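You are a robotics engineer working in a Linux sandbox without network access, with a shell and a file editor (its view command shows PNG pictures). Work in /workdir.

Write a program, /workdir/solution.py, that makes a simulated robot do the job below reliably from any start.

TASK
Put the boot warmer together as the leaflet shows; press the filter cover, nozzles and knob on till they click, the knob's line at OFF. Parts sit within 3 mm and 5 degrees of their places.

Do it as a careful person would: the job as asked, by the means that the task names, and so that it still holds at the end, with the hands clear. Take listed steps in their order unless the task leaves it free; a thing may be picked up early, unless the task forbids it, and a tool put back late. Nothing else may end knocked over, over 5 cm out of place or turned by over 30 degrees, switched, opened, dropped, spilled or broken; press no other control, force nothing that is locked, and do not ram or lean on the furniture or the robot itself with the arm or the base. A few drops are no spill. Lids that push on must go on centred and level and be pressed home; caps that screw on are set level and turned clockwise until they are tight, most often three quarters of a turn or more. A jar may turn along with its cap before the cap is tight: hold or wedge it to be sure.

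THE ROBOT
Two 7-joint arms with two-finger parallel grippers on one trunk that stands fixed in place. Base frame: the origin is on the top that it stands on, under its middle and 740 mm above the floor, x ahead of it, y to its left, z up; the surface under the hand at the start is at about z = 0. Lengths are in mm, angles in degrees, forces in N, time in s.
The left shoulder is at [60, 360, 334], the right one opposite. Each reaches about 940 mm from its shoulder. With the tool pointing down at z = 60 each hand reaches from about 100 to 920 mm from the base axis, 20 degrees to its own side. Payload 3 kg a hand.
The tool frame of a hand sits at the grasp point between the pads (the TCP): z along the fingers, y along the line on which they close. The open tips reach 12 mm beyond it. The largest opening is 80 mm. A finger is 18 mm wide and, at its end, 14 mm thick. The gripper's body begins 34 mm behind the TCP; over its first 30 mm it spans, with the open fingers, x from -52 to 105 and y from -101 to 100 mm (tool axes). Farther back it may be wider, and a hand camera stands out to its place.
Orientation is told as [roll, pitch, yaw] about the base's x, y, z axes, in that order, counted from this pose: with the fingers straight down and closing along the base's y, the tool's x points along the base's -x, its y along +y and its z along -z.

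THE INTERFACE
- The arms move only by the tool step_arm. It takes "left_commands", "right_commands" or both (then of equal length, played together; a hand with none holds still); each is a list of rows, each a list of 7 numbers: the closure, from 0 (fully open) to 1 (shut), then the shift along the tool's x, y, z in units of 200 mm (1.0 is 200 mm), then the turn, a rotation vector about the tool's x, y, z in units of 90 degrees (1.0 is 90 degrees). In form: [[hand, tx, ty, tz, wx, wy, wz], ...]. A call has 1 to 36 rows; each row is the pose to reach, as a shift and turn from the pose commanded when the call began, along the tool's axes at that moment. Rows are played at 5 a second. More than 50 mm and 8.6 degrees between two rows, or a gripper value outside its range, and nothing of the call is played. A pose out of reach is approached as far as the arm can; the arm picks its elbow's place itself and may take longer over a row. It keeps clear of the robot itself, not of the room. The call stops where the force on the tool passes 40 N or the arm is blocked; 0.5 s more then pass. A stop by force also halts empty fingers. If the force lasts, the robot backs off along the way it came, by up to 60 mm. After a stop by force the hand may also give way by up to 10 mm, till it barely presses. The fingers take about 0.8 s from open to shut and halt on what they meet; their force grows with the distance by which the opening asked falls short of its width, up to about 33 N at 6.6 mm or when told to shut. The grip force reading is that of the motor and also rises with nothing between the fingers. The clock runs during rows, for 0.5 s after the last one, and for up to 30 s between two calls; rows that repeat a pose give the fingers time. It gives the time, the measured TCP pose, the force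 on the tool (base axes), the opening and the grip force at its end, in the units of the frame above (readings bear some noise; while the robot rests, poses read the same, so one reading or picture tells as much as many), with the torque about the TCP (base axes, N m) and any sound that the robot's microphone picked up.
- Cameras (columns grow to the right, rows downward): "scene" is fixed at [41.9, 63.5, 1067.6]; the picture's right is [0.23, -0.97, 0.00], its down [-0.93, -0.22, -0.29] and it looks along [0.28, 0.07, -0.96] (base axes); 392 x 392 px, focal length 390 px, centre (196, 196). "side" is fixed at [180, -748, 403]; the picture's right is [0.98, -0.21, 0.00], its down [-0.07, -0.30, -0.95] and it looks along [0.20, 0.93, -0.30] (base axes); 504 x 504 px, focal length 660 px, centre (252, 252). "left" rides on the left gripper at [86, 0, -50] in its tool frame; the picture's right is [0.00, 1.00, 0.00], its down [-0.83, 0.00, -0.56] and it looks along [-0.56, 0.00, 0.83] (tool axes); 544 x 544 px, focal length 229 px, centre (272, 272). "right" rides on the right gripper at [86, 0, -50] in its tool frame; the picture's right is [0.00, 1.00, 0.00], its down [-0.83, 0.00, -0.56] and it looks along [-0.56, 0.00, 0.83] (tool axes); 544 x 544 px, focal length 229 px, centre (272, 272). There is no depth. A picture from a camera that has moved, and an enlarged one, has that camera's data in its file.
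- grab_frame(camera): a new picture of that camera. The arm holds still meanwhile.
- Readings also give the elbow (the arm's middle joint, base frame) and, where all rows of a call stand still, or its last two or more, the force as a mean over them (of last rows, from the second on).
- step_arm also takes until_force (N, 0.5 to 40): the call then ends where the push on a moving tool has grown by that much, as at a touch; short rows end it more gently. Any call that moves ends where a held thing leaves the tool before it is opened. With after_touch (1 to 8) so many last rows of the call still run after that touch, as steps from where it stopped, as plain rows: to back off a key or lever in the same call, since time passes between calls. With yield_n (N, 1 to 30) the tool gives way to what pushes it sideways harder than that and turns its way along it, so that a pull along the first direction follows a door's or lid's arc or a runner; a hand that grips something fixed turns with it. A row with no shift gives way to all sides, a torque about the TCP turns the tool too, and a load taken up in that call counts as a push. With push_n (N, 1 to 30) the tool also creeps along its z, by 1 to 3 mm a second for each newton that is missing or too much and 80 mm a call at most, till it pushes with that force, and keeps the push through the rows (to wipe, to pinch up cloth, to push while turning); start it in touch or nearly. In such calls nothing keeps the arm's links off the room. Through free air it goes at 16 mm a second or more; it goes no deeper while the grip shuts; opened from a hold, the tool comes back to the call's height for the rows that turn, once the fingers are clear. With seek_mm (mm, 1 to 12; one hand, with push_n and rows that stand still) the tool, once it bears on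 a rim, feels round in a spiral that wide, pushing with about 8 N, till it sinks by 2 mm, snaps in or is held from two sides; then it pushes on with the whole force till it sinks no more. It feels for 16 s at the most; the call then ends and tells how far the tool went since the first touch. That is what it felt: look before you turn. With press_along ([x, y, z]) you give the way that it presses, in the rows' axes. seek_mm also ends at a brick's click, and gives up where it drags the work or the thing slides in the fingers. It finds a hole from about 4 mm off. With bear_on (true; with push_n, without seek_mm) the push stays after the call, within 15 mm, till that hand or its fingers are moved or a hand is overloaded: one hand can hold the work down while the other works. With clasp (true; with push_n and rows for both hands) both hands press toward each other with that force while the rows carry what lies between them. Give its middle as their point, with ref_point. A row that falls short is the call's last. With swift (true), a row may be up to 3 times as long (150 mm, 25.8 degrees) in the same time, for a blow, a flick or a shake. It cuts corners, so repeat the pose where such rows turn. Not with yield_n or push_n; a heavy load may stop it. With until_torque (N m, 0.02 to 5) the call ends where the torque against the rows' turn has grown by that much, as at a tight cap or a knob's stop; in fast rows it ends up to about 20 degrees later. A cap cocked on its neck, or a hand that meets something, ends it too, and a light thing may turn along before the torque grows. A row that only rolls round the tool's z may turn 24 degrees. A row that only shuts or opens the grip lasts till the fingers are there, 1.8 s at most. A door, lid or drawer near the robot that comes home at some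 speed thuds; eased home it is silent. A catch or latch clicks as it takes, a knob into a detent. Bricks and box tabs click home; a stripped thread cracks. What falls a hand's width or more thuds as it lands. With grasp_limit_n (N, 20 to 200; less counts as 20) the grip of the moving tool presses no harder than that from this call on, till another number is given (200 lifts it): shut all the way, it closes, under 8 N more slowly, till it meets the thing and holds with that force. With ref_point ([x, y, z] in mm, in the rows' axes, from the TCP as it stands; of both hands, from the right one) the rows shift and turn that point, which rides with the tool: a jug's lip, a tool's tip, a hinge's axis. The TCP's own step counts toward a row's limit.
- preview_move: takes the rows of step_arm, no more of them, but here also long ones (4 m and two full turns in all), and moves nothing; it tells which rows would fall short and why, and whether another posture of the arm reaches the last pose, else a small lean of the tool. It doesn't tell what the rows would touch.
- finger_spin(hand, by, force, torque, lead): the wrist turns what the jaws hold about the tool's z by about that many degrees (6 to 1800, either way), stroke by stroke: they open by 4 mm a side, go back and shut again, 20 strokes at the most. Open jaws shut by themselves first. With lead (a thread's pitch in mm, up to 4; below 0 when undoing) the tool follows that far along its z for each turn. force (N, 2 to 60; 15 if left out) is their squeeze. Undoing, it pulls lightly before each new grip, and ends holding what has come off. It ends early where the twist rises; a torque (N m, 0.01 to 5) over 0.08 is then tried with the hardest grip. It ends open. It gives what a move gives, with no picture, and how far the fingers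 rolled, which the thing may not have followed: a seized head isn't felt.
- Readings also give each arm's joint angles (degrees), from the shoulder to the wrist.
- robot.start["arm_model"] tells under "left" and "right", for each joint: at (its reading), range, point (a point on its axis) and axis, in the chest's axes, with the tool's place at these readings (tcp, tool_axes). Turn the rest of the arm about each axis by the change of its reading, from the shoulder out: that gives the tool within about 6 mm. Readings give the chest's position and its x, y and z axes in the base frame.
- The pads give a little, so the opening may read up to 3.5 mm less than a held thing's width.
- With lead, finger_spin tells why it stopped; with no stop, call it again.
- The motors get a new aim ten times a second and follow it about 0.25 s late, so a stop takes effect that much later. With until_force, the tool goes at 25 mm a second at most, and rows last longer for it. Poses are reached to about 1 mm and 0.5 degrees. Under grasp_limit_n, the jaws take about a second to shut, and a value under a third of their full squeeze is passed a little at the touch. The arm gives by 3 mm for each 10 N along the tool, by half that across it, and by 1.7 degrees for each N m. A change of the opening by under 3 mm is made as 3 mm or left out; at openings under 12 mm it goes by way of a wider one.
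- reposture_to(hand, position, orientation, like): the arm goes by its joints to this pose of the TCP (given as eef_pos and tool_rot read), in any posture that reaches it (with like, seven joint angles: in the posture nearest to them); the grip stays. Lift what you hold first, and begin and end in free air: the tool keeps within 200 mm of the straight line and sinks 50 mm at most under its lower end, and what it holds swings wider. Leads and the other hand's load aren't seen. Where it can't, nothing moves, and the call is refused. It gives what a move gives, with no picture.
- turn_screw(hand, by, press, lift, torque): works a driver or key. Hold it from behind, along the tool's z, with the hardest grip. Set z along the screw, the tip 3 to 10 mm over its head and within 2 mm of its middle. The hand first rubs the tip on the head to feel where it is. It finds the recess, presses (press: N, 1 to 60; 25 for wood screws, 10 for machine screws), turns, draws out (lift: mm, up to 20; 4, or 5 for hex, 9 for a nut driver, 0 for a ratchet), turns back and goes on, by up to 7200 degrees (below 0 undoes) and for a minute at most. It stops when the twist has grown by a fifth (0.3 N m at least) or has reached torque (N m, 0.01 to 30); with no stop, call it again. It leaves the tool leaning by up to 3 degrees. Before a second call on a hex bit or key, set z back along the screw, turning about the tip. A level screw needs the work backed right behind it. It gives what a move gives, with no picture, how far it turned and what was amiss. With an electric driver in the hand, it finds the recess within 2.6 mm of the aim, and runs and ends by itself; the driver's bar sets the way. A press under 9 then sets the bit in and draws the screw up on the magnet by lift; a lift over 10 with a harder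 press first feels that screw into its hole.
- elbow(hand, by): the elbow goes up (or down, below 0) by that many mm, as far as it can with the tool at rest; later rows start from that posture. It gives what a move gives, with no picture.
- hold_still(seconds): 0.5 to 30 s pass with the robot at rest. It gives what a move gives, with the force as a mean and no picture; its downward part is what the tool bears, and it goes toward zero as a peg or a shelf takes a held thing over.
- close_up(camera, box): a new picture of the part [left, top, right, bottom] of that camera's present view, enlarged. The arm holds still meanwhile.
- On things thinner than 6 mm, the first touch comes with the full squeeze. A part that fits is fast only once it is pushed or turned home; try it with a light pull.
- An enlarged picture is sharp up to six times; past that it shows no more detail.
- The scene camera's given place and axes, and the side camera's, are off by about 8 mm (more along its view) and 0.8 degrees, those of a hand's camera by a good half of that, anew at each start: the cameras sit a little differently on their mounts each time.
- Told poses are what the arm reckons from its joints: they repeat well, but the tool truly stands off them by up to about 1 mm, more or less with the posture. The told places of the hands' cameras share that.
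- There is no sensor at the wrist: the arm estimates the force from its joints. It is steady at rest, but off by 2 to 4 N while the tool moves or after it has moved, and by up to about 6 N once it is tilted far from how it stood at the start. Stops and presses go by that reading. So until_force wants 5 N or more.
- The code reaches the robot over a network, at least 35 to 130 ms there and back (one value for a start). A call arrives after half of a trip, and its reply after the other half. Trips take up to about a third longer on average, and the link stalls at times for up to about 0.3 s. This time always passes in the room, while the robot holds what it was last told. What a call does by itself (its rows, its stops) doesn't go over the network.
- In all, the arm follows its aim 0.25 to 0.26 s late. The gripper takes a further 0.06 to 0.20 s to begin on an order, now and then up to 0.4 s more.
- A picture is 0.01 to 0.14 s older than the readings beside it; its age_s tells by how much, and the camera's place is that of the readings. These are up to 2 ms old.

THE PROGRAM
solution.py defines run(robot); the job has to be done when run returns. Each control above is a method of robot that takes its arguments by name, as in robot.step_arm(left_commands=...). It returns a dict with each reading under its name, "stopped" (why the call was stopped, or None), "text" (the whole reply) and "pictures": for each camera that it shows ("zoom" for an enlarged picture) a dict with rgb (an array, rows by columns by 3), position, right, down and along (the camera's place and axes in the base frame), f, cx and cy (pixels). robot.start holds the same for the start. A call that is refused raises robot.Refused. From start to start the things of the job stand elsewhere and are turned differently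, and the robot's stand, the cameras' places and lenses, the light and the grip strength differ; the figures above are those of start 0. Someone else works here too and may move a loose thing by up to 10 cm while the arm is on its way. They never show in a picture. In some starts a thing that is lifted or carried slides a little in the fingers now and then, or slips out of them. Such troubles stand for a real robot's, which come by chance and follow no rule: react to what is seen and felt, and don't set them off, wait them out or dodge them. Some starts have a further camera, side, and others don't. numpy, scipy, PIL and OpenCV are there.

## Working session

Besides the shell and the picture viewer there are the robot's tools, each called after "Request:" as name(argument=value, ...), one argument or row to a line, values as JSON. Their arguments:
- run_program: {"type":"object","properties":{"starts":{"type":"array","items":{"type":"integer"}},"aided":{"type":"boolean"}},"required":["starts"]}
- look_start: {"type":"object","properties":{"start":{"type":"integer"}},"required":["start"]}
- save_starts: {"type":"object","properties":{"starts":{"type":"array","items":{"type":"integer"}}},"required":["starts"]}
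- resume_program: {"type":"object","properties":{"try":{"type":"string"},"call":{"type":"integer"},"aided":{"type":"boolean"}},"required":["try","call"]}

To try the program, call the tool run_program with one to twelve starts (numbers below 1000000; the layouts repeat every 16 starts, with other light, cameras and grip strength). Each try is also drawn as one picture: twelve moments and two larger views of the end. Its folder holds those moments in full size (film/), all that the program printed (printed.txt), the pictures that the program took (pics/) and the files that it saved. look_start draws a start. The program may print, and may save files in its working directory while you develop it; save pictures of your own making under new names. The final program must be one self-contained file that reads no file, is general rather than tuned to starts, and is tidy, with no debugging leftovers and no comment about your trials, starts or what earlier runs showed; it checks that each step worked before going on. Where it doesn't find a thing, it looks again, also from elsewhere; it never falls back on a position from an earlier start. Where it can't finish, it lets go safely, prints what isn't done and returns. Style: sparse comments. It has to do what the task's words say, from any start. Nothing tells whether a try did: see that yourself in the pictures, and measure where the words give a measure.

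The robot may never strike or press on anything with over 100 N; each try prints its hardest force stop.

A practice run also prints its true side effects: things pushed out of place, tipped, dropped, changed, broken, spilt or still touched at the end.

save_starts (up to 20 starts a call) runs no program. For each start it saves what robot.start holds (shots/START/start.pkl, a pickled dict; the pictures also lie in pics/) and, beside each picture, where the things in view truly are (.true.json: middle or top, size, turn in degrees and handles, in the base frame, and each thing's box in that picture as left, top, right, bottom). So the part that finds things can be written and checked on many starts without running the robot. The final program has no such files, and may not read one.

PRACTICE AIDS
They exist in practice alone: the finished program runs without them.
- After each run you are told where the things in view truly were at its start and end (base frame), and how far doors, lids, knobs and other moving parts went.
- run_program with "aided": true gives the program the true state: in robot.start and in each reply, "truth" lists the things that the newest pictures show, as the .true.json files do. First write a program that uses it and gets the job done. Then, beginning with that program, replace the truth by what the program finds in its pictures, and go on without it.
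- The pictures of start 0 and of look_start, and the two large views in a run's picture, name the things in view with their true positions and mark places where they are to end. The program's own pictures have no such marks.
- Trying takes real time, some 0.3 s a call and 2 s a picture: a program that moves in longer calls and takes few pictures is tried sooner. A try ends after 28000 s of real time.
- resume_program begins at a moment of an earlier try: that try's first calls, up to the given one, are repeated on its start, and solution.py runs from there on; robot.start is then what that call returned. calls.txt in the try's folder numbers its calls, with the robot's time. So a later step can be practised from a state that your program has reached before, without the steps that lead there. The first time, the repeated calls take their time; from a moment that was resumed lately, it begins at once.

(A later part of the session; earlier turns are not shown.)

```bash
cd /workdir && cat src/c_things.py src/d_plan.py
```

```text
# ---------------------------------------------------------------- the things on the table

class Kind:
    """The shape of a sort of thing. Its frame has the origin under its middle and z up, as it is fitted."""

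    def __init__(self, name, colour, pieces, solids, grips=(), spins=1):
        self.name, self.colour, self.pieces, self.solids = name, colour, pieces, solids
        self.grips = grips      # where the pads may take it: a height on its axis, and how far the tips pass that
        self.spins = spins      # how many turns about z fit its place equally well
        points = np.vstack(pieces)
        self.size = points.max(0) - points.min(0)
        self.height = self.size[2]
        self.middle = (points.max(0) + points.min(0)) / 2
        self.round = solids[0].round
        self.shell = np.vstack([np.vstack([ring(s.half[0], z, 10) for z in np.linspace(0, self.height, 3 + int(self.height / 20))])
                                if s.round else skin(s.low, s.high, 20) for s in solids[:1]])

    def resting(self, R):
        """The pose in which it lies on z = 0 over the origin, turned by R."""
        points = np.vstack(self.pieces) @ R.T
        middle = R @ self.middle
        return pose((-middle[0], -middle[1], -points[:, 2].min()), R)


def turned(name, colour, *profiles, **more):
    pieces = [np.vstack([ring(r, z, 48) for r, z in profile]) for profile in profiles]
    points = np.vstack(pieces)
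    return Kind(name, colour, pieces, [cylinder(points[:, 0].max(), 0, points[:, 2].max())], **more)


def tube(name, colour, h):
    return turned(name, colour, [(14.5, 0), (16, 1.5), (16, h - 1.5), (14.5, h)], spins=24,
                  grips=((h - 19, 9), (h - 12, 4), (h / 2, 9), (h / 2, 4)))


FILTER = turned("air filter", "blue", [(22.5, 0), (22.5, 24)], grips=((20, 4.5), (12, 8)), spins=24)
COVER = turned("filter cover", "white", [(29.5, 0), (29.5, 28)], grips=((18, 9), (22, 5)), spins=24)
KNOB = turned("timer knob", "red", [(15, 0), (15, 18.5), (13.5, 20)], grips=((14, 9), (16, 5), (10, 7)))
NOZZLE = turned("nozzle", "teal", [(20, 0), (20, 14)],
                [(20, 14), (22, 17), (22, 28), (17.5, 38), (15, 40), (0.5, 42)],
                grips=((22.5, 9), (24.5, 4.5)), spins=24)
LONG_TUBE, SHORT_TUBE = tube("long tube", "black", 160), tube("short tube", "white", 100)
CARTRIDGE = Kind("charcoal cartridge", "orange", [corners((-20, -9, 0), (20, 9, 42))],
                 [Solid((-20, -9, 0), (20, 9, 42))], grips=((32, 9), (37, 5), (21, 5)), spins=2)
TUBES = (LONG_TUBE, SHORT_TUBE)
KIT = {FILTER: 1, COVER: 1, CARTRIDGE: 2, KNOB: 1, LONG_TUBE: 2, SHORT_TUBE: 2, NOZZLE: 4}

DECK = 60.0
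SOCKETS = [(x, 42.0) for x in (-135.0, -45.0, 45.0, 135.0)]
SLOTS = [(-72.0, -40.0), (72.0, -40.0)]
WELL, SHAFT = (0.0, -40.0), (132.0, -40.0)
BASE = Kind("warmer base", "slate",
            [np.vstack([ring(5, z, 16) + (x, y, 0) for x in (-160, 160) for y in (-75, 75) for z in (3, 57)])],
            [Solid((-165, -80, 0), (165, 80, DECK)), cylinder(26, DECK, 76, *WELL), cylinder(3, DECK, 74, *SHAFT)]
            + [cylinder(21, DECK, 86, *xy) for xy in SOCKETS]
            + [Solid((x - 24.5, y - 13.5, DECK), (x + 24.5, y + 13.5, 78)) for x, y in SLOTS])
COLLAR = turned("socket", "slate", [(21, 0), (21, 26)], grips=((14, 9),))
BOARD = Kind("peg board", "brown", [corners((-62.5, -62.5, 0), (62.5, 62.5, 16))],
             [Solid((-62.5, -62.5, 0), (62.5, 62.5, 16))]
             + [cylinder(12, 16, 36, x, y) for x in (-35, 35) for y in (-35, 35)])
LEAN = pose(R=turn(X, -28))
LEAFLET = Kind("leaflet", "white", [place(LEAN, corners((-210, 0, 0), (210, 1, 300)))],
               [Solid((-210, 0, 0), (210, 60, 300), T=LEAN)])
RED_GEAR = turned("small gear", "crimson", [(16, 0), (16, 10), (6, 20)])
YELLOW_GEAR = turned("large gear", "yellow", [(24, 0), (24, 10)], [(7, 10), (7, 46)])

TABLE = Solid((-400, -1500, -100), (1200, 1500, 0))
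FIXTURES = [TABLE, Solid((735, -1500, 0), (900, 1500, 1500)), cylinder(46, 0, 105),
            Solid((-100, -30, 90), (62, 30, 135)), Solid((-250, -25, 135), (22, 25, 1100))]
UNSEEN = [Solid((-60, -1500, 0), (735, 1500, 180)), Solid((420, -1500, 0), (735, 1500, 285))]


class Thing:
    def __init__(self, kind, T):
        self.kind, self.T, self.fitted = kind, T, False

    @property
    def solids(self):
        return [s.at(self.T) for s in self.kind.solids]

    @property
    def middle(self):
        return place(self.T, self.kind.middle)[0]

    @property
    def upright(self):
        return self.T[2, 2] > 0.9


class Step:
    """One part of the leaflet: where it goes on the base, and how far it slides to get there."""

    def __init__(self, kind, xy, z, depth, clicks=False):
        self.kind, self.seat, self.depth, self.clicks = kind, pose((*xy, z)), depth, clicks
        self.part = None


def leaflet_steps():
    tubes = [LONG_TUBE, LONG_TUBE, SHORT_TUBE, SHORT_TUBE]
    return ([Step(FILTER, WELL, DECK, 16), Step(COVER, WELL, DECK, 24, True)]
            + [Step(CARTRIDGE, xy, DECK, 18) for xy in SLOTS] + [Step(KNOB, SHAFT, DECK, 14, True)]
            + [Step(kind, xy, DECK, 26) for kind, xy in zip(tubes, SOCKETS)]
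            + [Step(NOZZLE, xy, DECK + kind.height - 14, 14, True) for kind, xy in zip(tubes[::-1], SOCKETS[::-1])])


# ---------------------------------------------------------------- planning

FAR = 60.0
PLAY = 14.0         # the jaws open this much wider than the part
STAND_OFF = 55.0    # the hand looks from this far above before it goes for a part
HOVER = 20.0        # a part is looked at this far above the rim that takes it
SLIDE = 43.0        # the base may be slid this far to make room for a hand
SWINGS = (0, -22, 22, -45, 45, -70, 70)
PARKED = {"left": np.array([40, -55, 0, 80, 0, 115, -45.0]), "right": np.array([0, -55, 0, 80, 0, 115, -45.0])}


def other_hand(hand):
    return HANDS[hand == "left"]


def room(points, solids, radii=0.0):
    """The least distance from each set of points [n, m, 3] to the solids."""
    centre = points.mean(1)
    spread = (np.linalg.norm(points - centre[:, None], axis=2) + radii).max(1)
    least = np.full(len(points), FAR)
    for solid in solids:
        near = solid.distance(centre) < spread + FAR
        if near.any():
            least[near] = np.minimum(least[near], (solid.distance(points[near]) - radii).min(1))
    return least


def sphere_gaps(a, ra, b, rb):
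    square = (a * a).sum(-1)[..., None] + (b * b).sum(-1)[..., None, :] - 2 * a @ np.swapaxes(b, -1, -2)
    return np.sqrt(np.maximum(square, 0)) - np.asarray(ra)[..., None] - rb


def hand_room(T, gap, solids):
    """Spare distance around the hand at the poses T."""
    return np.minimum(room(place(T, PALM_POINTS), solids) - 4, room(place(T, finger_points(gap)), solids) - 1.5)


class Grasp:
    """The tool's pose in the frame of a part: spun round its axis, then tilted about the closing line."""

    def __init__(self, kind, grip, spin, tilt):
        R = turn(Z, spin) @ TOOL_DOWN @ turn(Y, tilt)
        self.T = pose(grip[0] * Z - (12 - grip[1]) * R[:, 2], R)
        self.spin, self.tilt = spin, tilt
        self.width = kind.size[0] if kind.round else abs(R[:, 1]) @ kind.size
        self.gap = min(self.width + PLAY, 79.0)


@functools.lru_cache(None)
def grasp_families(kind):
    """Grasps that differ only in their spin, with a handicap for each family; the best come first."""
    families = []
    tilts = [*range(-165, 181, 15), -7.5, 7.5, 22.5, 37.5, 52.5]
    for (rank, grip), tilt in itertools.product(enumerate(kind.grips), tilts):
        for offset in (0,) if kind.round else (0, 90):
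            grasps = [Grasp(kind, grip, spin, tilt) for spin in range(offset, 360, 15 if kind.round else 180)]
            if room(place(grasps[0].T[None], PALM_POINTS), kind.solids)[0] > 4:
                poor_view = 4 * (tilt < -15) + (tilt < 0) + 2 * (45 < tilt < 75)
                families.append((abs(tilt) / 15 + poor_view + 2 * rank + offset / 30 + 3 * (tilt % 15 > 0), grasps))
    return sorted(families, key=lambda family: family[0])


class Option:
    """A way for one hand to be at a part: its posture there, and the one above from which it comes."""

    def __init__(self, hand, grasp, q, q_above, cost):
        self.hand, self.grasp, self.q, self.q_above, self.cost = hand, grasp, q, q_above, cost


class Transfer:
    def __init__(self, part, goal, pick, put, cost):
        self.part, self.goal, self.pick, self.put, self.cost = part, goal, pick, put, cost


class Planner:
    def __init__(self, start):
        chest = pose(start["chest position"], np.array(start["chest axes"]).T)
        self.chains = {h: Chain(start["arm_model"][h], chest) for h in HANDS}
        self.q = {h: np.array(start[h + "_joint angles"], float) for h in HANDS}
        self.things = []
        self.base = self.home = None
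        self.unseen = list(UNSEEN)
        self.bare_table = np.zeros((0, 3))
        self.shunned = []
        self.random = np.random.default_rng(0)
        self.fixtures = list(FIXTURES)
        self.trunk = np.array([(*chain.shoulder[:2], z) for chain in self.chains.values() for z in (30, 70, 110, 150)])
        for chain in self.chains.values():
            x, y = chain.shoulder[:2]
            self.fixtures += [cylinder(74, 0, 85, x, y), cylinder(64, 85, 140, x, y),
                              Solid((x - 155, y - 96, 0), (x + 5, y + 96, 95))]

    def obstacles(self, without=()):
        return self.fixtures + self.unseen + [s for t in self.things if t not in without for s in t.solids]

    def loose(self, kind=None):
        return [t for t in self.things if t.kind in KIT and not t.fitted and kind in (None, t.kind)]

    def arm_room(self, hand, q, solids, other_q=None, load=None):
        """Spare distance of the links from the room, from the other arm and from each other."""
        chain, other = self.chains[hand], self.chains[other_hand(hand)]
        balls, radii, link = chain.spheres(q), chain.radii, chain.link
        moving = (link >= 2) & (link < 7)
        spare = room(balls[:, moving], solids, radii[moving]) - 6
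        others = other.spheres(PARKED[other_hand(hand)] if other_q is None else other_q)
        spare = np.minimum(spare, sphere_gaps(balls, radii, others, other.radii).min((1, 2)) - 16)
        spare = np.minimum(spare, sphere_gaps(balls[:, link == 7], radii[link == 7], self.trunk, 102).min((1, 2)))
        for outer, inner in (((link >= 5) & (radii < 60), link <= 2),
                             (link == 7, (link <= 5) & (radii > 39) & (radii != 52))):
            gaps = sphere_gaps(balls[:, outer], radii[outer], balls[:, inner], radii[inner])
            spare = np.minimum(spare, gaps.min((1, 2)) - 4)
        if load is not None:
            points = place(chain.forward(q), load)
            own = sphere_gaps(points, 0.0, balls[:, link <= 5], radii[link <= 5]).min((1, 2))
            theirs = sphere_gaps(points, 0.0, others, other.radii).min((1, 2))
            spare = np.minimum.reduce([spare, own, theirs, room(points, solids)])
        return spare

    def clearance(self, hand, q, gap, solids, other_q=None, load=None):
        spare = self.arm_room(hand, q, solids, other_q, load)
        return np.minimum(spare, hand_room(self.chains[hand].forward(q), gap, solids))

    def postures(self, hand, T):
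        """Postures with the elbow swung this way and that for each pose in T, and which of them reach it."""
        chain, count = self.chains[hand], len(SWINGS)
        wrist = T[:, :3, 3] - 207 * T[:, :3, 2] - chain.shoulder
        sign = np.sign(chain.axes[0, 2])
        q = np.tile([(swing, 25, -swing, 125, swing / 2, 55, -45.0) for swing in SWINGS], (len(T), 1))
        q[:, 0] += np.repeat(sign * np.degrees(np.arctan2(wrist[:, 1], wrist[:, 0])), count)
        T = np.repeat(T, count, 0)
        local = np.einsum("nij,ni->nj", chain.forward(q)[:, :3, :3], T[:, :3, 0])
        q[:, 6] += sign * np.degrees(np.arctan2(local[:, 1], local[:, 0]))
        q, arrived = chain.solve(T, np.clip(q, chain.low + 8, chain.high - 8))
        return q.reshape(-1, count, 7), arrived.reshape(-1, count)

    def strain(self, hand, q):
        """How awkward the postures are, and how far from the present one."""
        chain = self.chains[hand]
        edge = np.minimum(q - chain.low, chain.high - q)
        return ((np.maximum(16 - edge, 0) ** 2).sum(-1) / 50 + np.maximum(45 - q[..., 3], 0) / 5
                + (abs(q[..., 2]) + abs(q[..., 4])) / 70 + np.maximum(abs(q[..., 4]) - 100, 0) / 4
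                + abs(q - self.q[hand]).max(-1) / 150)

    def reach(self, hand, T, handicap=0.0, gap=80.0):
        """The easiest clear posture for any of the poses T, or None."""
        solids = self.obstacles()
        q, ok = self.postures(hand, T)
        cost, q = (self.strain(hand, q) + np.reshape(handicap, (-1, 1)))[ok], q[ok]
        clear = self.clearance(hand, q, gap, solids) > 12 if len(q) else ok
        return q[clear][cost[clear].argmin()] if clear.any() else None

    def options(self, hand, kind, T_part, grasps, solids, rise=STAND_OFF):
        """The best way to come down on the part with each of the grasps."""
        chain, gap = self.chains[hand], grasps[0].gap
        T = T_part @ np.array([g.T for g in grasps])
        lean = np.degrees(np.arccos(np.clip(-T[:, 2, 2], -1, 1)))
        allowed = (lean < (92 if kind in TUBES else 62)) & (abs(T[:, 2, 1]) < 0.2)
        for shunned_hand, T_shunned in self.shunned:
            allowed &= (shunned_hand != hand) | (abs(T - T_shunned) * (60, 60, 60, 1) > 12).any((1, 2))
        keep, spare = np.flatnonzero(allowed), np.full(len(T), FAR)
        for part in (0, 0.35, 0.7, 1):
            if len(keep):
                near = [s for s in solids if s is not TABLE or part > 0]
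                spare[keep] = np.minimum(spare[keep], hand_room(shifted(T[keep], part * rise * Z), gap, near))
                keep = keep[spare[keep] > 0]
        if len(keep):
            pinching = room(place(T[keep], finger_points(grasps[0].width)), solids)
            keep = keep[(hand_room(T[keep], gap, [TABLE]) > 0) & (pinching > -3)]
        if not len(keep):
            return []
        q, ok = self.postures(hand, T[keep])
        index, q = np.repeat(keep, q.shape[1])[ok.ravel()], q[ok]
        if not len(q):
            return []
        above, ok = chain.solve(shifted(T[index], rise * Z), q, 12)
        ok &= abs(above - q).max(1) < 0.35 * rise + 6
        links = np.minimum(self.arm_room(hand, q, solids), self.arm_room(hand, above, solids))
        cost = (np.maximum(self.strain(hand, q), self.strain(hand, above)) + np.maximum(24 - links, 0) / 5
                + np.maximum(18 - spare[index], 0) / 3 + (lean[index] / 25) ** 1.5 + 20 * abs(T[index, 2, 1]))
        best = {index[i]: Option(hand, grasps[index[i]], q[i], above[i], cost[i])
                for i in np.argsort(-cost) if ok[i] and links[i] > 0}
        return list(best.values())

    def transfer(self, part, goal, rise, spins, fitting=False):
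        """The cheapest way to take the part from where it is to the goal, or None."""
        kind, solids, best = part.kind, self.obstacles((part,)), None
        for handicap, grasps in grasp_families(kind):
            if best and handicap + 3 >= best.cost:
                break
            if fitting and not -15 <= grasps[0].tilt <= 90:
                continue
            for hand in HANDS:
                picks = self.options(hand, kind, part.T, grasps, solids)
                puts = self.options(hand, kind, goal, grasps, solids, rise) if picks else []
                for pick, put in itertools.product(picks, puts):
                    cost = handicap + pick.cost + put.cost + abs(pick.q - put.q).max() / 120
                    if (put.grasp.spin - pick.grasp.spin) % (360 / spins) == 0 and (not best or cost < best.cost):
                        best = Transfer(part, goal, pick, put, cost)
        return best

    def in_the_way(self, part, T, rise=STAND_OFF, more=()):
        """The fewest loose things that keep the hands from the part at T; None if fixed ones do."""
        loose = [t for t in self.loose() if t is not part]
        solids, best, lowest = self.obstacles((part, *loose)) + list(more), None, np.inf
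        for handicap, grasps in grasp_families(part.kind):
            if best == [] or handicap + 3 >= lowest:
                break
            for hand in HANDS:
                for option in self.options(hand, part.kind, T, grasps, solids, rise):
                    path = np.linspace(option.q, option.q_above, 4)
                    near = [t for t in loose if np.linalg.norm(t.middle - T[:3, 3]) < 330]
                    things = [t for t in near if self.clearance(hand, path, option.grasp.gap, t.solids).min() < 0]
                    cost = handicap + option.cost + 8 * len(things)
                    if cost < lowest:
                        best, lowest = things, cost
        return best

    def spots(self, part, avoid):
        """Bare places on the table where the part could wait, the roomiest first."""
        points = self.bare_table + 25 * Z
        spare = np.full(len(points), 125.0)
        for solid in self.obstacles((part,)):
            if solid is not TABLE:
                low = max(part.kind.height, solid.centre[2] + solid.half[2]) < 50
                spare = np.minimum(spare, solid.distance(points) * (1.8 if low else 1))
        score = spare - 0.04 * np.linalg.norm(points - part.middle, axis=1) - 0.03 * abs(points[:, 0] - 400)
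        for thing in avoid:
            score -= np.maximum(270 - np.linalg.norm(points - thing.middle, axis=1), 0)
        score[(spare < 45) | (np.linalg.norm(points - part.middle, axis=1) < 50)] = -np.inf
        while len(points) and np.isfinite(score.max()):
            best = score.argmax()
            yield self.bare_table[best]
            score[np.linalg.norm(points - points[best], axis=1) < 70] = -np.inf

    def set_aside(self, part, avoid):
        """A transfer that stands the part on a bare place away from the things to avoid, or None."""
        found = []
        for number, spot in enumerate(itertools.islice(self.spots(part, avoid), 8)):
            for spin in (0,) if part.kind.round else (0, 60, 120):
                transfer = self.transfer(part, pose(spot, self.base.T[:3, :3] @ turn(Z, spin)), STAND_OFF, 24)
                if transfer:
                    found.append((transfer.cost + 2 * number + spin / 60, transfer))
                    break
            if len(found) == 2:
                break
        return min(found, key=lambda entry: entry[0])[1] if found else None

    def slide_base(self, part, waiting):
        """A slide of the base that lets a hand get at the part, or the move that has to come before it."""
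        base, before = self.base, self.base.T
        for angle in (0, -35, 35, -70, 70):
            base.T = goal = shifted(self.home, SLIDE * turn(Z, angle) @ X)
            frees = gap_between(goal, before)[0] > 15 and self.in_the_way(part, part.T) is not None
            base.T = before
            struck = [t for t in self.things if t is not base and not t.fitted
                      and room(place(goal, BASE.shell)[None], t.solids)[0] < 5]
            if not frees or any(t.kind not in KIT or t in waiting for t in struck):
                continue
            if struck:
                return self.make_way(struck[0], (*waiting, part))
            shift, options = goal[:3, 3] - before[:3, 3], []
            for hand, xy in itertools.product(HANDS, SOCKETS):
                grasps = grasp_families(COLLAR)[0][1]
                for option in self.options(hand, COLLAR, before @ pose((*xy, DECK)), grasps, self.obstacles()):
                    chain = self.chains[hand]
                    ends = np.array([option.q, option.q_above])
                    ends, ok = chain.solve(shifted(chain.forward(ends), shift), ends, 12)
                    if ok.all() and self.clearance(hand, ends, option.grasp.gap, self.obstacles((base,))).min() > 5:
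                        options.append((option.cost + abs(xy[0]) / 20, xy, option))
            if options:
                cost, xy, option = min(options, key=lambda entry: entry[0])
                collar = Thing(COLLAR, before @ pose((*xy, DECK)))
                return Transfer(collar, shifted(collar.T, shift), option, None, cost)
        return None

    def make_way(self, part, waiting=()):
        """A move that frees the part: of the part itself, of a thing in its way, or of the base."""
        if len(waiting) > 3:
            return None
        blockers = self.in_the_way(part, part.T)
        if blockers is None:
            return self.slide_base(part, waiting)
        for thing in blockers:
            if transfer := thing not in waiting and self.make_way(thing, (*waiting, part)):
                return transfer
        return self.set_aside(part, waiting)

    def next_transfer(self, step, seat):
        """What to move next for this step: its part to the seat, or something out of the way."""
        parts, rise = self.loose(step.kind), step.depth + HOVER
        if step.kind in TUBES:
            fitted = Thing(step.kind, seat)
            for thing in self.loose():
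                near = np.linalg.norm((thing.middle - fitted.middle)[:2]) < 260
                if near and self.in_the_way(thing, thing.T, more=fitted.solids) is None:
                    if thing in parts:
                        parts = [thing]
                    elif transfer := self.make_way(thing, (fitted,)):
                        return transfer
        direct = [t for t in (self.transfer(part, seat, rise, step.kind.spins, True) for part in parts) if t]
        if direct:
            return min(direct, key=lambda t: t.cost)
        for thing in self.in_the_way(parts[0], seat, rise) or []:
            if transfer := self.make_way(thing, (Thing(step.kind, seat),)):
                return transfer
        return next(filter(None, map(self.make_way, parts)), None)

    def route(self, hand, goal, gap, held=None, load=None):
        """Postures that lead the arm to the goal along straight, clear lines of its joints, or None."""
        chain, solids, start = self.chains[hand], self.obstacles((held,)), self.q[hand]

        def spare(q):
            return self.clearance(hand, q, gap, solids, self.q[other_hand(hand)], load)

        ends = spare(np.array([start, goal]))

        def passable(a, b):
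            path = chain.spheres(np.linspace(a, b, 5))
            q = np.linspace(a, b, 3 + int(np.linalg.norm(np.diff(path, axis=0), axis=2).sum(0).max() / 14))
            tips = chain.forward(np.vstack([start, goal, q]))[:, :3, 3]
            away = np.linalg.norm(tips[2:, None] - tips[:2], axis=2)
            need = np.minimum(18, (np.minimum(ends, 18) - 1.5 + 0.1 * np.maximum(away - 25, 0)).min(1))
            return (spare(q) >= need).all()

        if passable(start, goal):
            return [goal]
        nodes = np.array([start, goal])
        verdicts = {(0, 1): False}
        for scatter in (0, 1, 2, 2, 3, 3):
            rises = np.repeat([[30.0, 70, 120, 190, 280]], 6, 0).ravel()
            seeds = start + np.repeat([0, 0, 0.35, 0.65, 1, 1], 5)[:, None] * (goal - start)
            seeds += scatter * self.random.normal(0, 8, seeds.shape)
            moves = rises[:, None] * (Z + np.repeat([0, 0.6, 0, 0, 0.6, 0], 5)[:, None] * X)
            moves += scatter * self.random.normal(0, 0.2, moves.shape) * (rises[:, None] + 30)
            seeds = np.clip(seeds, chain.low + 5, chain.high - 5)
            more = chain.solve(shifted(chain.forward(seeds), moves), seeds, 20, 5)[0]
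            nodes = np.vstack([nodes, more[spare(more) > min(18, ends.min() + 4)]])
            tips = chain.forward(nodes)[:, :3, 3]
            length = (20 + abs(nodes[:, None] - nodes).max(2) + np.linalg.norm(tips[:, None] - tips, axis=2) / 8
                      + (tips[:, None, 2] + tips[:, 2]) / 30)
            for _ in range(120):
                for (i, j), good in verdicts.items():
                    if not good:
                        length[i, j] = length[j, i] = np.inf
                total, before = dijkstra(length, indices=1, return_predecessors=True)
                if np.isinf(total[0]):
                    break
                path = [0]
                while path[-1] != 1:
                    path.append(before[path[-1]])
                for edge in zip(path, path[1:]):
                    if edge not in verdicts:
                        verdicts[edge] = passable(*nodes[list(edge)])
                    if not verdicts[edge]:
                        break
                else:
                    return list(nodes[path[1:]])
        return None
```

```bash
cd /workdir && cat dev.py truth.py t_plan.py lib0.py build.sh
```

```text
import glob,sys,time
from truth import *
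exec(compile(''.join(open(f).read() for f in sorted(glob.glob('/workdir/src/*.py'))),'src','exec'))
np.set_printoptions(precision=1,suppress=True,linewidth=200)
NAMES={k.name:k for k in (FILTER,COVER,KNOB,NOZZLE,LONG_TUBE,SHORT_TUBE,CARTRIDGE,BASE,BOARD,LEAFLET,RED_GEAR,YELLOW_GEAR)}
def true_things(s):
    out=[]; seen=[]
    for ss in STARTS:
        if ss%16!=s%16: continue
        for t in things(ss):
            if t['name'] not in NAMES or any(n==t['name'] and np.linalg.norm(np.subtract(c,t['centre']))<9 for n,c in seen): continue
            seen.append((t['name'],t['centre']))
            k=NAMES[t['name']]; c=np.array(t['centre']); R=turn(Z,t['yaw'])
            if t['tilt']==90: R=R@turn(Y,90); T=pose(c-R@k.middle,R)
            elif k is LEAFLET: T=pose([*(c-R@[0,96,0])[:2],0],R)
            elif k is BASE: T=pose([*(c-R@[0,1.5,0])[:2],0],R)
            else: T=pose([*c[:2],t['foot_top_z'][0]],R)
            out.append(Thing(k,T))
    return out
import json,glob,pickle,os
def load(s): return pickle.load(open(f'/workdir/shots/{s}/start.pkl','rb'))
def things(s):
    th={}
    for f in glob.glob(f'/workdir/shots/{s}/pics/*.true.json'):
        for t in json.load(open(f))['things']: th[(t['name'],tuple(t['centre']))]=t
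    return [th[k] for k in sorted(th)]
STARTS=sorted(int(x) for x in os.listdir('/workdir/shots'))
from dev import *
def setup(s):
    P=Planner(load(s)); P.things=true_things(s); P.q=dict(PARKED); P.unseen=[]
    base=[t for t in P.things if t.kind is BASE][0]; by=base.T[1,3]; P.base=base; P.home=base.T
    if not [t for t in P.things if t.kind is LEAFLET and abs(t.T[1,3]-by)<200]: P.things.append(Thing(LEAFLET,pose((522,by,0),turn(Z,-90))))
    if not [t for t in P.things if t.kind is BOARD]: P.things.append(Thing(BOARD,pose((378,by+265,0))))
    edge=[t for t in P.things if t.kind is BOARD][0].T[1,3]+130
    g=np.array([(x,y,0.) for x in range(100,640,20) for y in np.arange(by-400,edge-45,20)]); P.bare_table=g
    return P,base
if __name__=='__main__':
  for s in map(int,sys.argv[1:]):
    P,base=setup(s); line=f'== {s}: '; t0=time.time()
    for st in leaflet_steps():
      for n in range(8):
        goal=base.T@st.seat
        r=P.next_transfer(st,goal)
        if not r:
            part=P.loose(st.kind)[0]; line+=f"{st.kind.name} FAIL{part.middle} | "; part.T=goal; part.fitted=True; break
        pick,put,part=r.pick,r.put,r.part; h=pick.hand; P.q[other_hand(h)]=PARKED[other_hand(h)]
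        a=P.route(h,pick.q_above,pick.grasp.gap); P.q[h]=pick.q_above
        if part.kind is COLLAR:
            d=r.goal[:3,3]-part.T[:3,3]; base.T=shifted(base.T,d); line+=f'SLIDE {d[:2]} {h[0]} c{r.cost:.0f} {bool(a)} | '; continue
        b=P.route(h,put.q_above,pick.grasp.width,part,place(np.linalg.inv(pick.grasp.T),part.kind.shell)); P.q[h]=put.q_above
        fin=r.goal is goal
        line+=f"{part.kind.name.split()[-1][:4]}{'' if fin else ' ASIDE'+str(part.T[:2,3].round())+str(r.goal[:2,3].round())} {h[0]}{pick.grasp.tilt}{'F' if abs(pick.q[4])>110 else ''} c{r.cost:.0f}{'' if a and b else ' NOROUTE'+str((bool(a),bool(b)))} | "
        part.T=r.goal
        if fin: part.fitted=True; break
    print(line,round(time.time()-t0),flush=True)
import numpy as np, cv2
from scipy.spatial.transform import Rotation as Rot
R0=np.diag([-1.,1,-1])
def rpy(r,p,y): return Rot.from_euler('xyz',[r,p,y],degrees=True).as_matrix()@R0
def to_rpy(R): return Rot.from_matrix(R@R0).as_euler('xyz',degrees=True)
def proj(c,P):
    d=np.asarray(P,float)-c['position']; z=d@c['along']
    return np.stack([c['cx']+c['f']*(d@c['right'])/z,c['cy']+c['f']*(d@c['down'])/z],-1)
class Bot:
    def __init__(s,robot):
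        s.r=robot; s.last=robot.start; s.cmd={}; s.grip={'left':0.,'right':0.}
        for h in('left','right'): s.sync(h); s.grip[h]=0. if s.last[h+'_finger_gap']>78 else (1. if s.last[h+'_gripper_force']>5 else 1-s.last[h+'_finger_gap']/80)
    def pose(s,h): return np.array(s.last[h+'_eef_pos'],float),rpy(*s.last[h+'_tool_rot'])
    def sync(s,h): s.cmd[h]=s.pose(h)
    def info(s,h,tag=''):
        l=s.last
        print(tag,'t',l['clock'],h,l[h+'_eef_pos'],l[h+'_tool_rot'],'F',l[h+'_ft_force'],'T',l[h+'_torque'],'gap',l[h+'_finger_gap'],l[h+'_gripper_force'],'q',l[h+'_joint angles'],'STOP',l['stopped'],{k:v for k,v in l.items() if not k.startswith(('left','right','chest','clock','text','truth','pictures','stopped','arm_model'))})
    def move(s,h,p=None,R=None,g=None,step=40,astep=8,hold=0,**kw):
        p0,Ra=s.cmd[h]; p=p0 if p is None else np.array(p,float); R=Ra if R is None else R
        if g is not None: s.grip[h]=g
        rv=Rot.from_matrix(Ra.T@R).as_rotvec(degrees=True); d=Ra.T@(p-p0)
        n=max(1,int(np.ceil(max(np.linalg.norm(d)/step,np.linalg.norm(rv)/astep))))
        if n+hold>36:
            s.move(h,(p+p0)/2,Ra@Rot.from_rotvec(rv/2,degrees=True).as_matrix(),None,step,astep,0,**kw)
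            if s.last['stopped']: return s.last
            return s.move(h,p,R,None,step,astep,hold,**kw)
        rows=[[s.grip[h],*(d*min(1,k/n)/200),*(rv*min(1,k/n)/90)] for k in range(1,n+1+hold)]
        s.last=s.r.step_arm(**{h+'_commands':[[float(x) for x in r] for r in rows]},**kw)
        s.cmd[h]=(p,R)
        if s.last['stopped'] or 'push_n' in kw or np.linalg.norm(s.pose(h)[0]-p)>6: s.sync(h)
        return s.last
    def pic(s,c): return s.r.grab_frame(camera=c)['pictures'][c]
    def zoom(s,c,box): return s.r.close_up(camera=c,box=[float(b) for b in box])['pictures']['zoom']
    def zoom_at(s,c,P,half,ref=None):
        ref=ref or s.pic(c); u=proj(ref,P); n=ref['rgb'].shape[0]; u=np.clip(u,half,n-half)
        return s.zoom(c,[u[0]-half,u[1]-half,u[0]+half,u[1]+half])
#!/bin/bash
# build.sh [extra.py] : concatenates the sources (and an experiment) into solution.py
cd /workdir; cat src/*.py "$@" > solution.py; python3 -m py_compile solution.py
```

```bash
cd /workdir && cat tile.py fitdim.py exp/selfcol.py; ls runs; ls shots/0 shots/0/pics; cat shots/0/pics/000_right.json
```

```text
import sys,cv2,numpy as np
# tile.py out cols size files...
out,cols,size=sys.argv[1],int(sys.argv[2]),int(sys.argv[3])
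ims=[]
for f in sys.argv[4:]:
    im=cv2.imread(f)
    h,w=im.shape[:2]; s=size/max(h,w)
    im=cv2.resize(im,(int(round(w*s)),int(round(h*s))),interpolation=cv2.INTER_AREA if s<1 else cv2.INTER_CUBIC)
    c=np.zeros((size,size,3),np.uint8); c[:im.shape[0],:im.shape[1]]=im
    cv2.putText(c,f.split('/')[-1][:-4],(4,14),0,0.45,(0,255,255),1)
    ims.append(c)
while len(ims)%cols: ims.append(np.zeros_like(ims[0]))
cv2.imwrite(out,np.vstack([np.hstack(ims[i:i+cols]) for i in range(0,len(ims),cols)]))
import pickle,numpy as np,cv2
from lib0 import *
from scipy.optimize import least_squares
from scipy.ndimage import map_coordinates,gaussian_filter1d
def corr(c,k):
    A=np.array([c['right'],c['down'],c['along']]); d=dict(c)
    d['position']=c['position']+k[:3]@A
    A=Rot.from_rotvec(k[3:6],degrees=True).as_matrix()@A
    d['right'],d['down'],d['along']=A; return d
def circ(x,y,z,r,n=40):
    a=np.arange(n)*2*np.pi/n; N=np.stack([np.cos(a),np.sin(a),0*a],1)
    return np.array([x,y,z])+r*N,N
def rectg(x,y,z,a,b):
    P=[];N=[]
    for t in np.linspace(-.8,.8,9):
        for s in(-1,1):
            P+=[[x+t*a,y+s*b,z],[x+s*a,y+t*b*.8,z]]; N+=[[0,s,0],[s,0,0]]
    return np.array(P),np.array(N,float)
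D0=dict(sp=45,sy=42,sz=86,ro=21,ri=16.5,riz=84,wy=-38,wz=72,wi=23.5,wo=26,cx=72,cy=-38,cz=76,ca=20.7,cb=9.7,coa=24.5,cob=13.5,kx=132,ky=-38,kz=72,kr=2.5,bx=362,by=135,ba=-88)
def model(d):
    out=[]
    for m in(-3,-1,1,3):
        out.append((*circ(m*d['sp'],d['sy'],d['sz'],d['ro']),-1)); out.append((*circ(m*d['sp'],d['sy'],d['riz'],d['ri']),1))
    out.append((*circ(0,d['wy'],d['wz'],d['wi']),1)); out.append((*circ(0,d['wy'],d['wz'],d['wo']),-1))
    for s in(-1,1):
        out.append((*rectg(s*d['cx'],d['cy'],d['cz'],d['ca'],d['cb']),1)); out.append((*rectg(s*d['cx'],d['cy'],d['cz'],d['coa'],d['cob']),-1))
    out.append((*circ(d['kx'],d['ky'],d['kz'],d['kr'],16),-1))
    R=Rot.from_euler('z',d['ba'],degrees=True).as_matrix()
    P=np.vstack([o[0] for o in out])@R.T+[d['bx'],d['by'],0]; N=np.vstack([o[1] for o in out])@R.T
    return P,N,np.concatenate([[o[2]]*len(o[0]) for o in out])
def search(c,P,N,S,mm):
    u=proj(c,P); T=np.cross([0,0,1],N); t=proj(c,P+.1*T)-u; t/=np.linalg.norm(t,axis=1)[:,None]
    n=np.stack([t[:,1],-t[:,0]],1); n*=np.sign(((proj(c,P+.1*N)-u)*n).sum(1))[:,None]
    sc=c['f']/np.median((P-c['position'])@c['along']); w=max(2.5,mm*sc)
    s=np.arange(-w-1,w+1.01,.5); g=np.log(c['rgb'].mean(2)+10)
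    pr=0
    for o in(-1.5,0,1.5):
        Q=u[:,None]+s[None,:,None]*n[:,None]+o*t[:,None]-.5
        pr=pr+map_coordinates(g,[Q[...,1],Q[...,0]],order=1,mode='nearest')/3
    G=gaussian_filter1d(pr,1.5,axis=1,order=1,mode='nearest')*S[:,None]
    i=G[:,1:-1].argmax(1)+1; r=np.arange(len(i)); a,b,cc=G[r,i-1],G[r,i],G[r,i+1]
    off=s[i]+.5*np.clip(.5*(a-cc)/(a-2*b+cc-1e-9),-1,1)
    ok=(b>0.012)&(b>a)&(b>cc)&(u>8).all(1)&(u<c['rgb'].shape[0]-8).all(1)
    return u+off[:,None]*n,n,ok,sc
if __name__=='__main__':
    log=pickle.load(open('runs/004_start0/log.pkl','rb'))
    Z=[c for t,_,c in log if t=='zoom']
    d=dict(D0); k=np.zeros(6)
    for it,mm in enumerate((5,4,3,3,2,2,1.5,1.5,1.2,1,1,1)):
        free=['bx','by','ba'] if it<3 else [x for x in d if x not in('sy',)]
        if it>=3 and it<5: free=[x for x in free if x not in('sz','ri','riz','ro','wi','wo','kr')]
        P,N,S=model(d); M=[search(corr(c,k),P,N,S,mm) for c in Z]
        def res(x):
            dd=dict(d); dd.update(zip(free,x[6:])); P=model(dd)[0]
            return np.concatenate([((proj(corr(c,x[:6]),P[ok])-q[ok])*n[ok]).sum(1)/sc for c,(q,n,ok,sc) in zip(Z,M)])
        r=least_squares(res,np.r_[k,[d[x] for x in free]],loss='cauchy',f_scale=mm/4)
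        k=r.x[:6]; d.update(zip(free,r.x[6:])); print(mm,len(r.fun),np.median(abs(r.fun)).round(3),k.round(2))
    print({a:round(float(b),2) for a,b in d.items()})
    ims=[]
    for c in (Z[1],Z[8]):
        im=cv2.resize(np.clip(c['rgb']*2.,0,255).astype(np.uint8),None,fx=1.4,fy=1.4,interpolation=cv2.INTER_CUBIC)
        for u in proj(corr(c,k),model(d)[0]): cv2.circle(im,tuple(((u*1.4-.5)*16).astype(int)),12,(255,255,0),-1,cv2.LINE_AA,4)
        ims.append(im)
    cv2.imwrite('/tmp/a.png',np.hstack(ims)[...,::-1]); pickle.dump((k,d),open('cal0.pkl','wb'))

def run(robot):
    np.set_printoptions(precision=0,suppress=True,linewidth=200)
    P=Planner(robot.start); last=[robot.start]
    def upd(r):
        last[0]=r
        for h in HANDS: P.q[h]=np.array(r[h+'_joint angles'],float)
        return r
    def tool(h): return pose(last[0][h+'_eef_pos'],Rotation.from_euler('xyz',last[0][h+'_tool_rot'],degrees=True).as_matrix()@TOOL_DOWN)
    def rep(h,q):
        T=P.chains[h].forward(q)
        try: upd(robot.reposture_to(hand=h,position=T[:3,3].tolist(),orientation=Rotation.from_matrix(T[:3,:3]@TOOL_DOWN).as_euler('xyz',degrees=True).tolist(),like=[float(x) for x in q]))
        except robot.Refused as e: print('REFUSED',h,q,e); return False
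        return True
    def go(h,q):
        w=P.route(h,q,80)
        if not w: print('no route',q); return False
        return all(rep(h,x) for x in w)
    def gaps(h):
        c,o=P.chains[h],P.chains[other_hand(h)]; G=sphere_gaps(c.spheres(P.q[h]),c.radii,o.spheres(P.q[other_hand(h)]),o.radii); a,b=np.unravel_index(G.argmin(),G.shape)
        return f'gap {G.min():.0f} ({a} L{c.link[a]},{b} L{o.link[b]})'
    def slide(h,d,n=6):
        T=tool(h); v=T[:3,:3].T@np.array(d,float)
        rows=[[0.,*map(float,v*k/n/200),0.,0.,0.] for k in range(1,n+1)]
        pv=robot.preview_move(**{h+'_commands':rows}); 
        upd(robot.step_arm(**{h+'_commands':rows})); e=tool(h)[:3,3]-T[:3,3]-d
        (np.linalg.norm(e)>=4 or last[0]['stopped']) and print('slide',h,tool(h)[:3,3],'err',e,gaps(h),P.q[h],last[0]['stopped'],last[0][h+'_ft_force'],'|',pv.get(h+' hand would fall short')); return np.linalg.norm(e)<4
    for h in HANDS: slide(h,(0,0,120))
    park=np.array([40,-55,0,80,0,115,-45.])
    go('left',park); go('right',PARKED); P.unseen=[Solid((280,200,0),(700,500,80))]
    P.things=[]
    import pickle
    pics=[robot.grab_frame(camera=c)['pictures'][c] for c in ('scene','side')]
    for p,yaw,tilt,d in (((260,300,115),180,0,(-1,0,0)),((260,335,115),180,0,(-1,0,0)),((270,390,115),180,0,(-1,0,0)),((270,380,115),0,0,(-1,0,0)),((260,330,115),90,0,(-1,0,0)),((240,240,115),135,0,(-.7,.7,0)),((220,200,115),45,0,(-.7,.7,0))):
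        T=pose(p,turn(Z,yaw)@TOOL_DOWN@turn(Y,tilt)); q=P.reach('right',T[None])
        if q is None: print('no reach',p); continue
        if not go('right',q): continue
        for k in range(12):
            if not slide('right',np.array(d)*14,2): break
        slide('right',-np.array(d)*60)
        rep('right',P.q['right'])
002_start0
003_start0
004_start0
005_start0
008_start0
009_start0
010_start9
011_start9
012_start9
013_start9
014_start9
015_start9
shots/0:
pics
start.pkl

shots/0/pics:
000_left.json
000_left.png
000_left.true.json
000_right.json
000_right.png
000_right.true.json
000_scene.json
000_scene.png
000_scene.true.json
000_side.json
000_side.png
000_side.true.json
{"position": [396.7, 49.8, 422.8], "right": [-0.0019, 1.0, -0.0009], "down": [0.8274, 0.002, 0.5616], "along": [0.5616, 0.0004, -0.8274], "f": 229.1, "cx": 272.0, "cy": 272.0, "age_s": 0.035}
```

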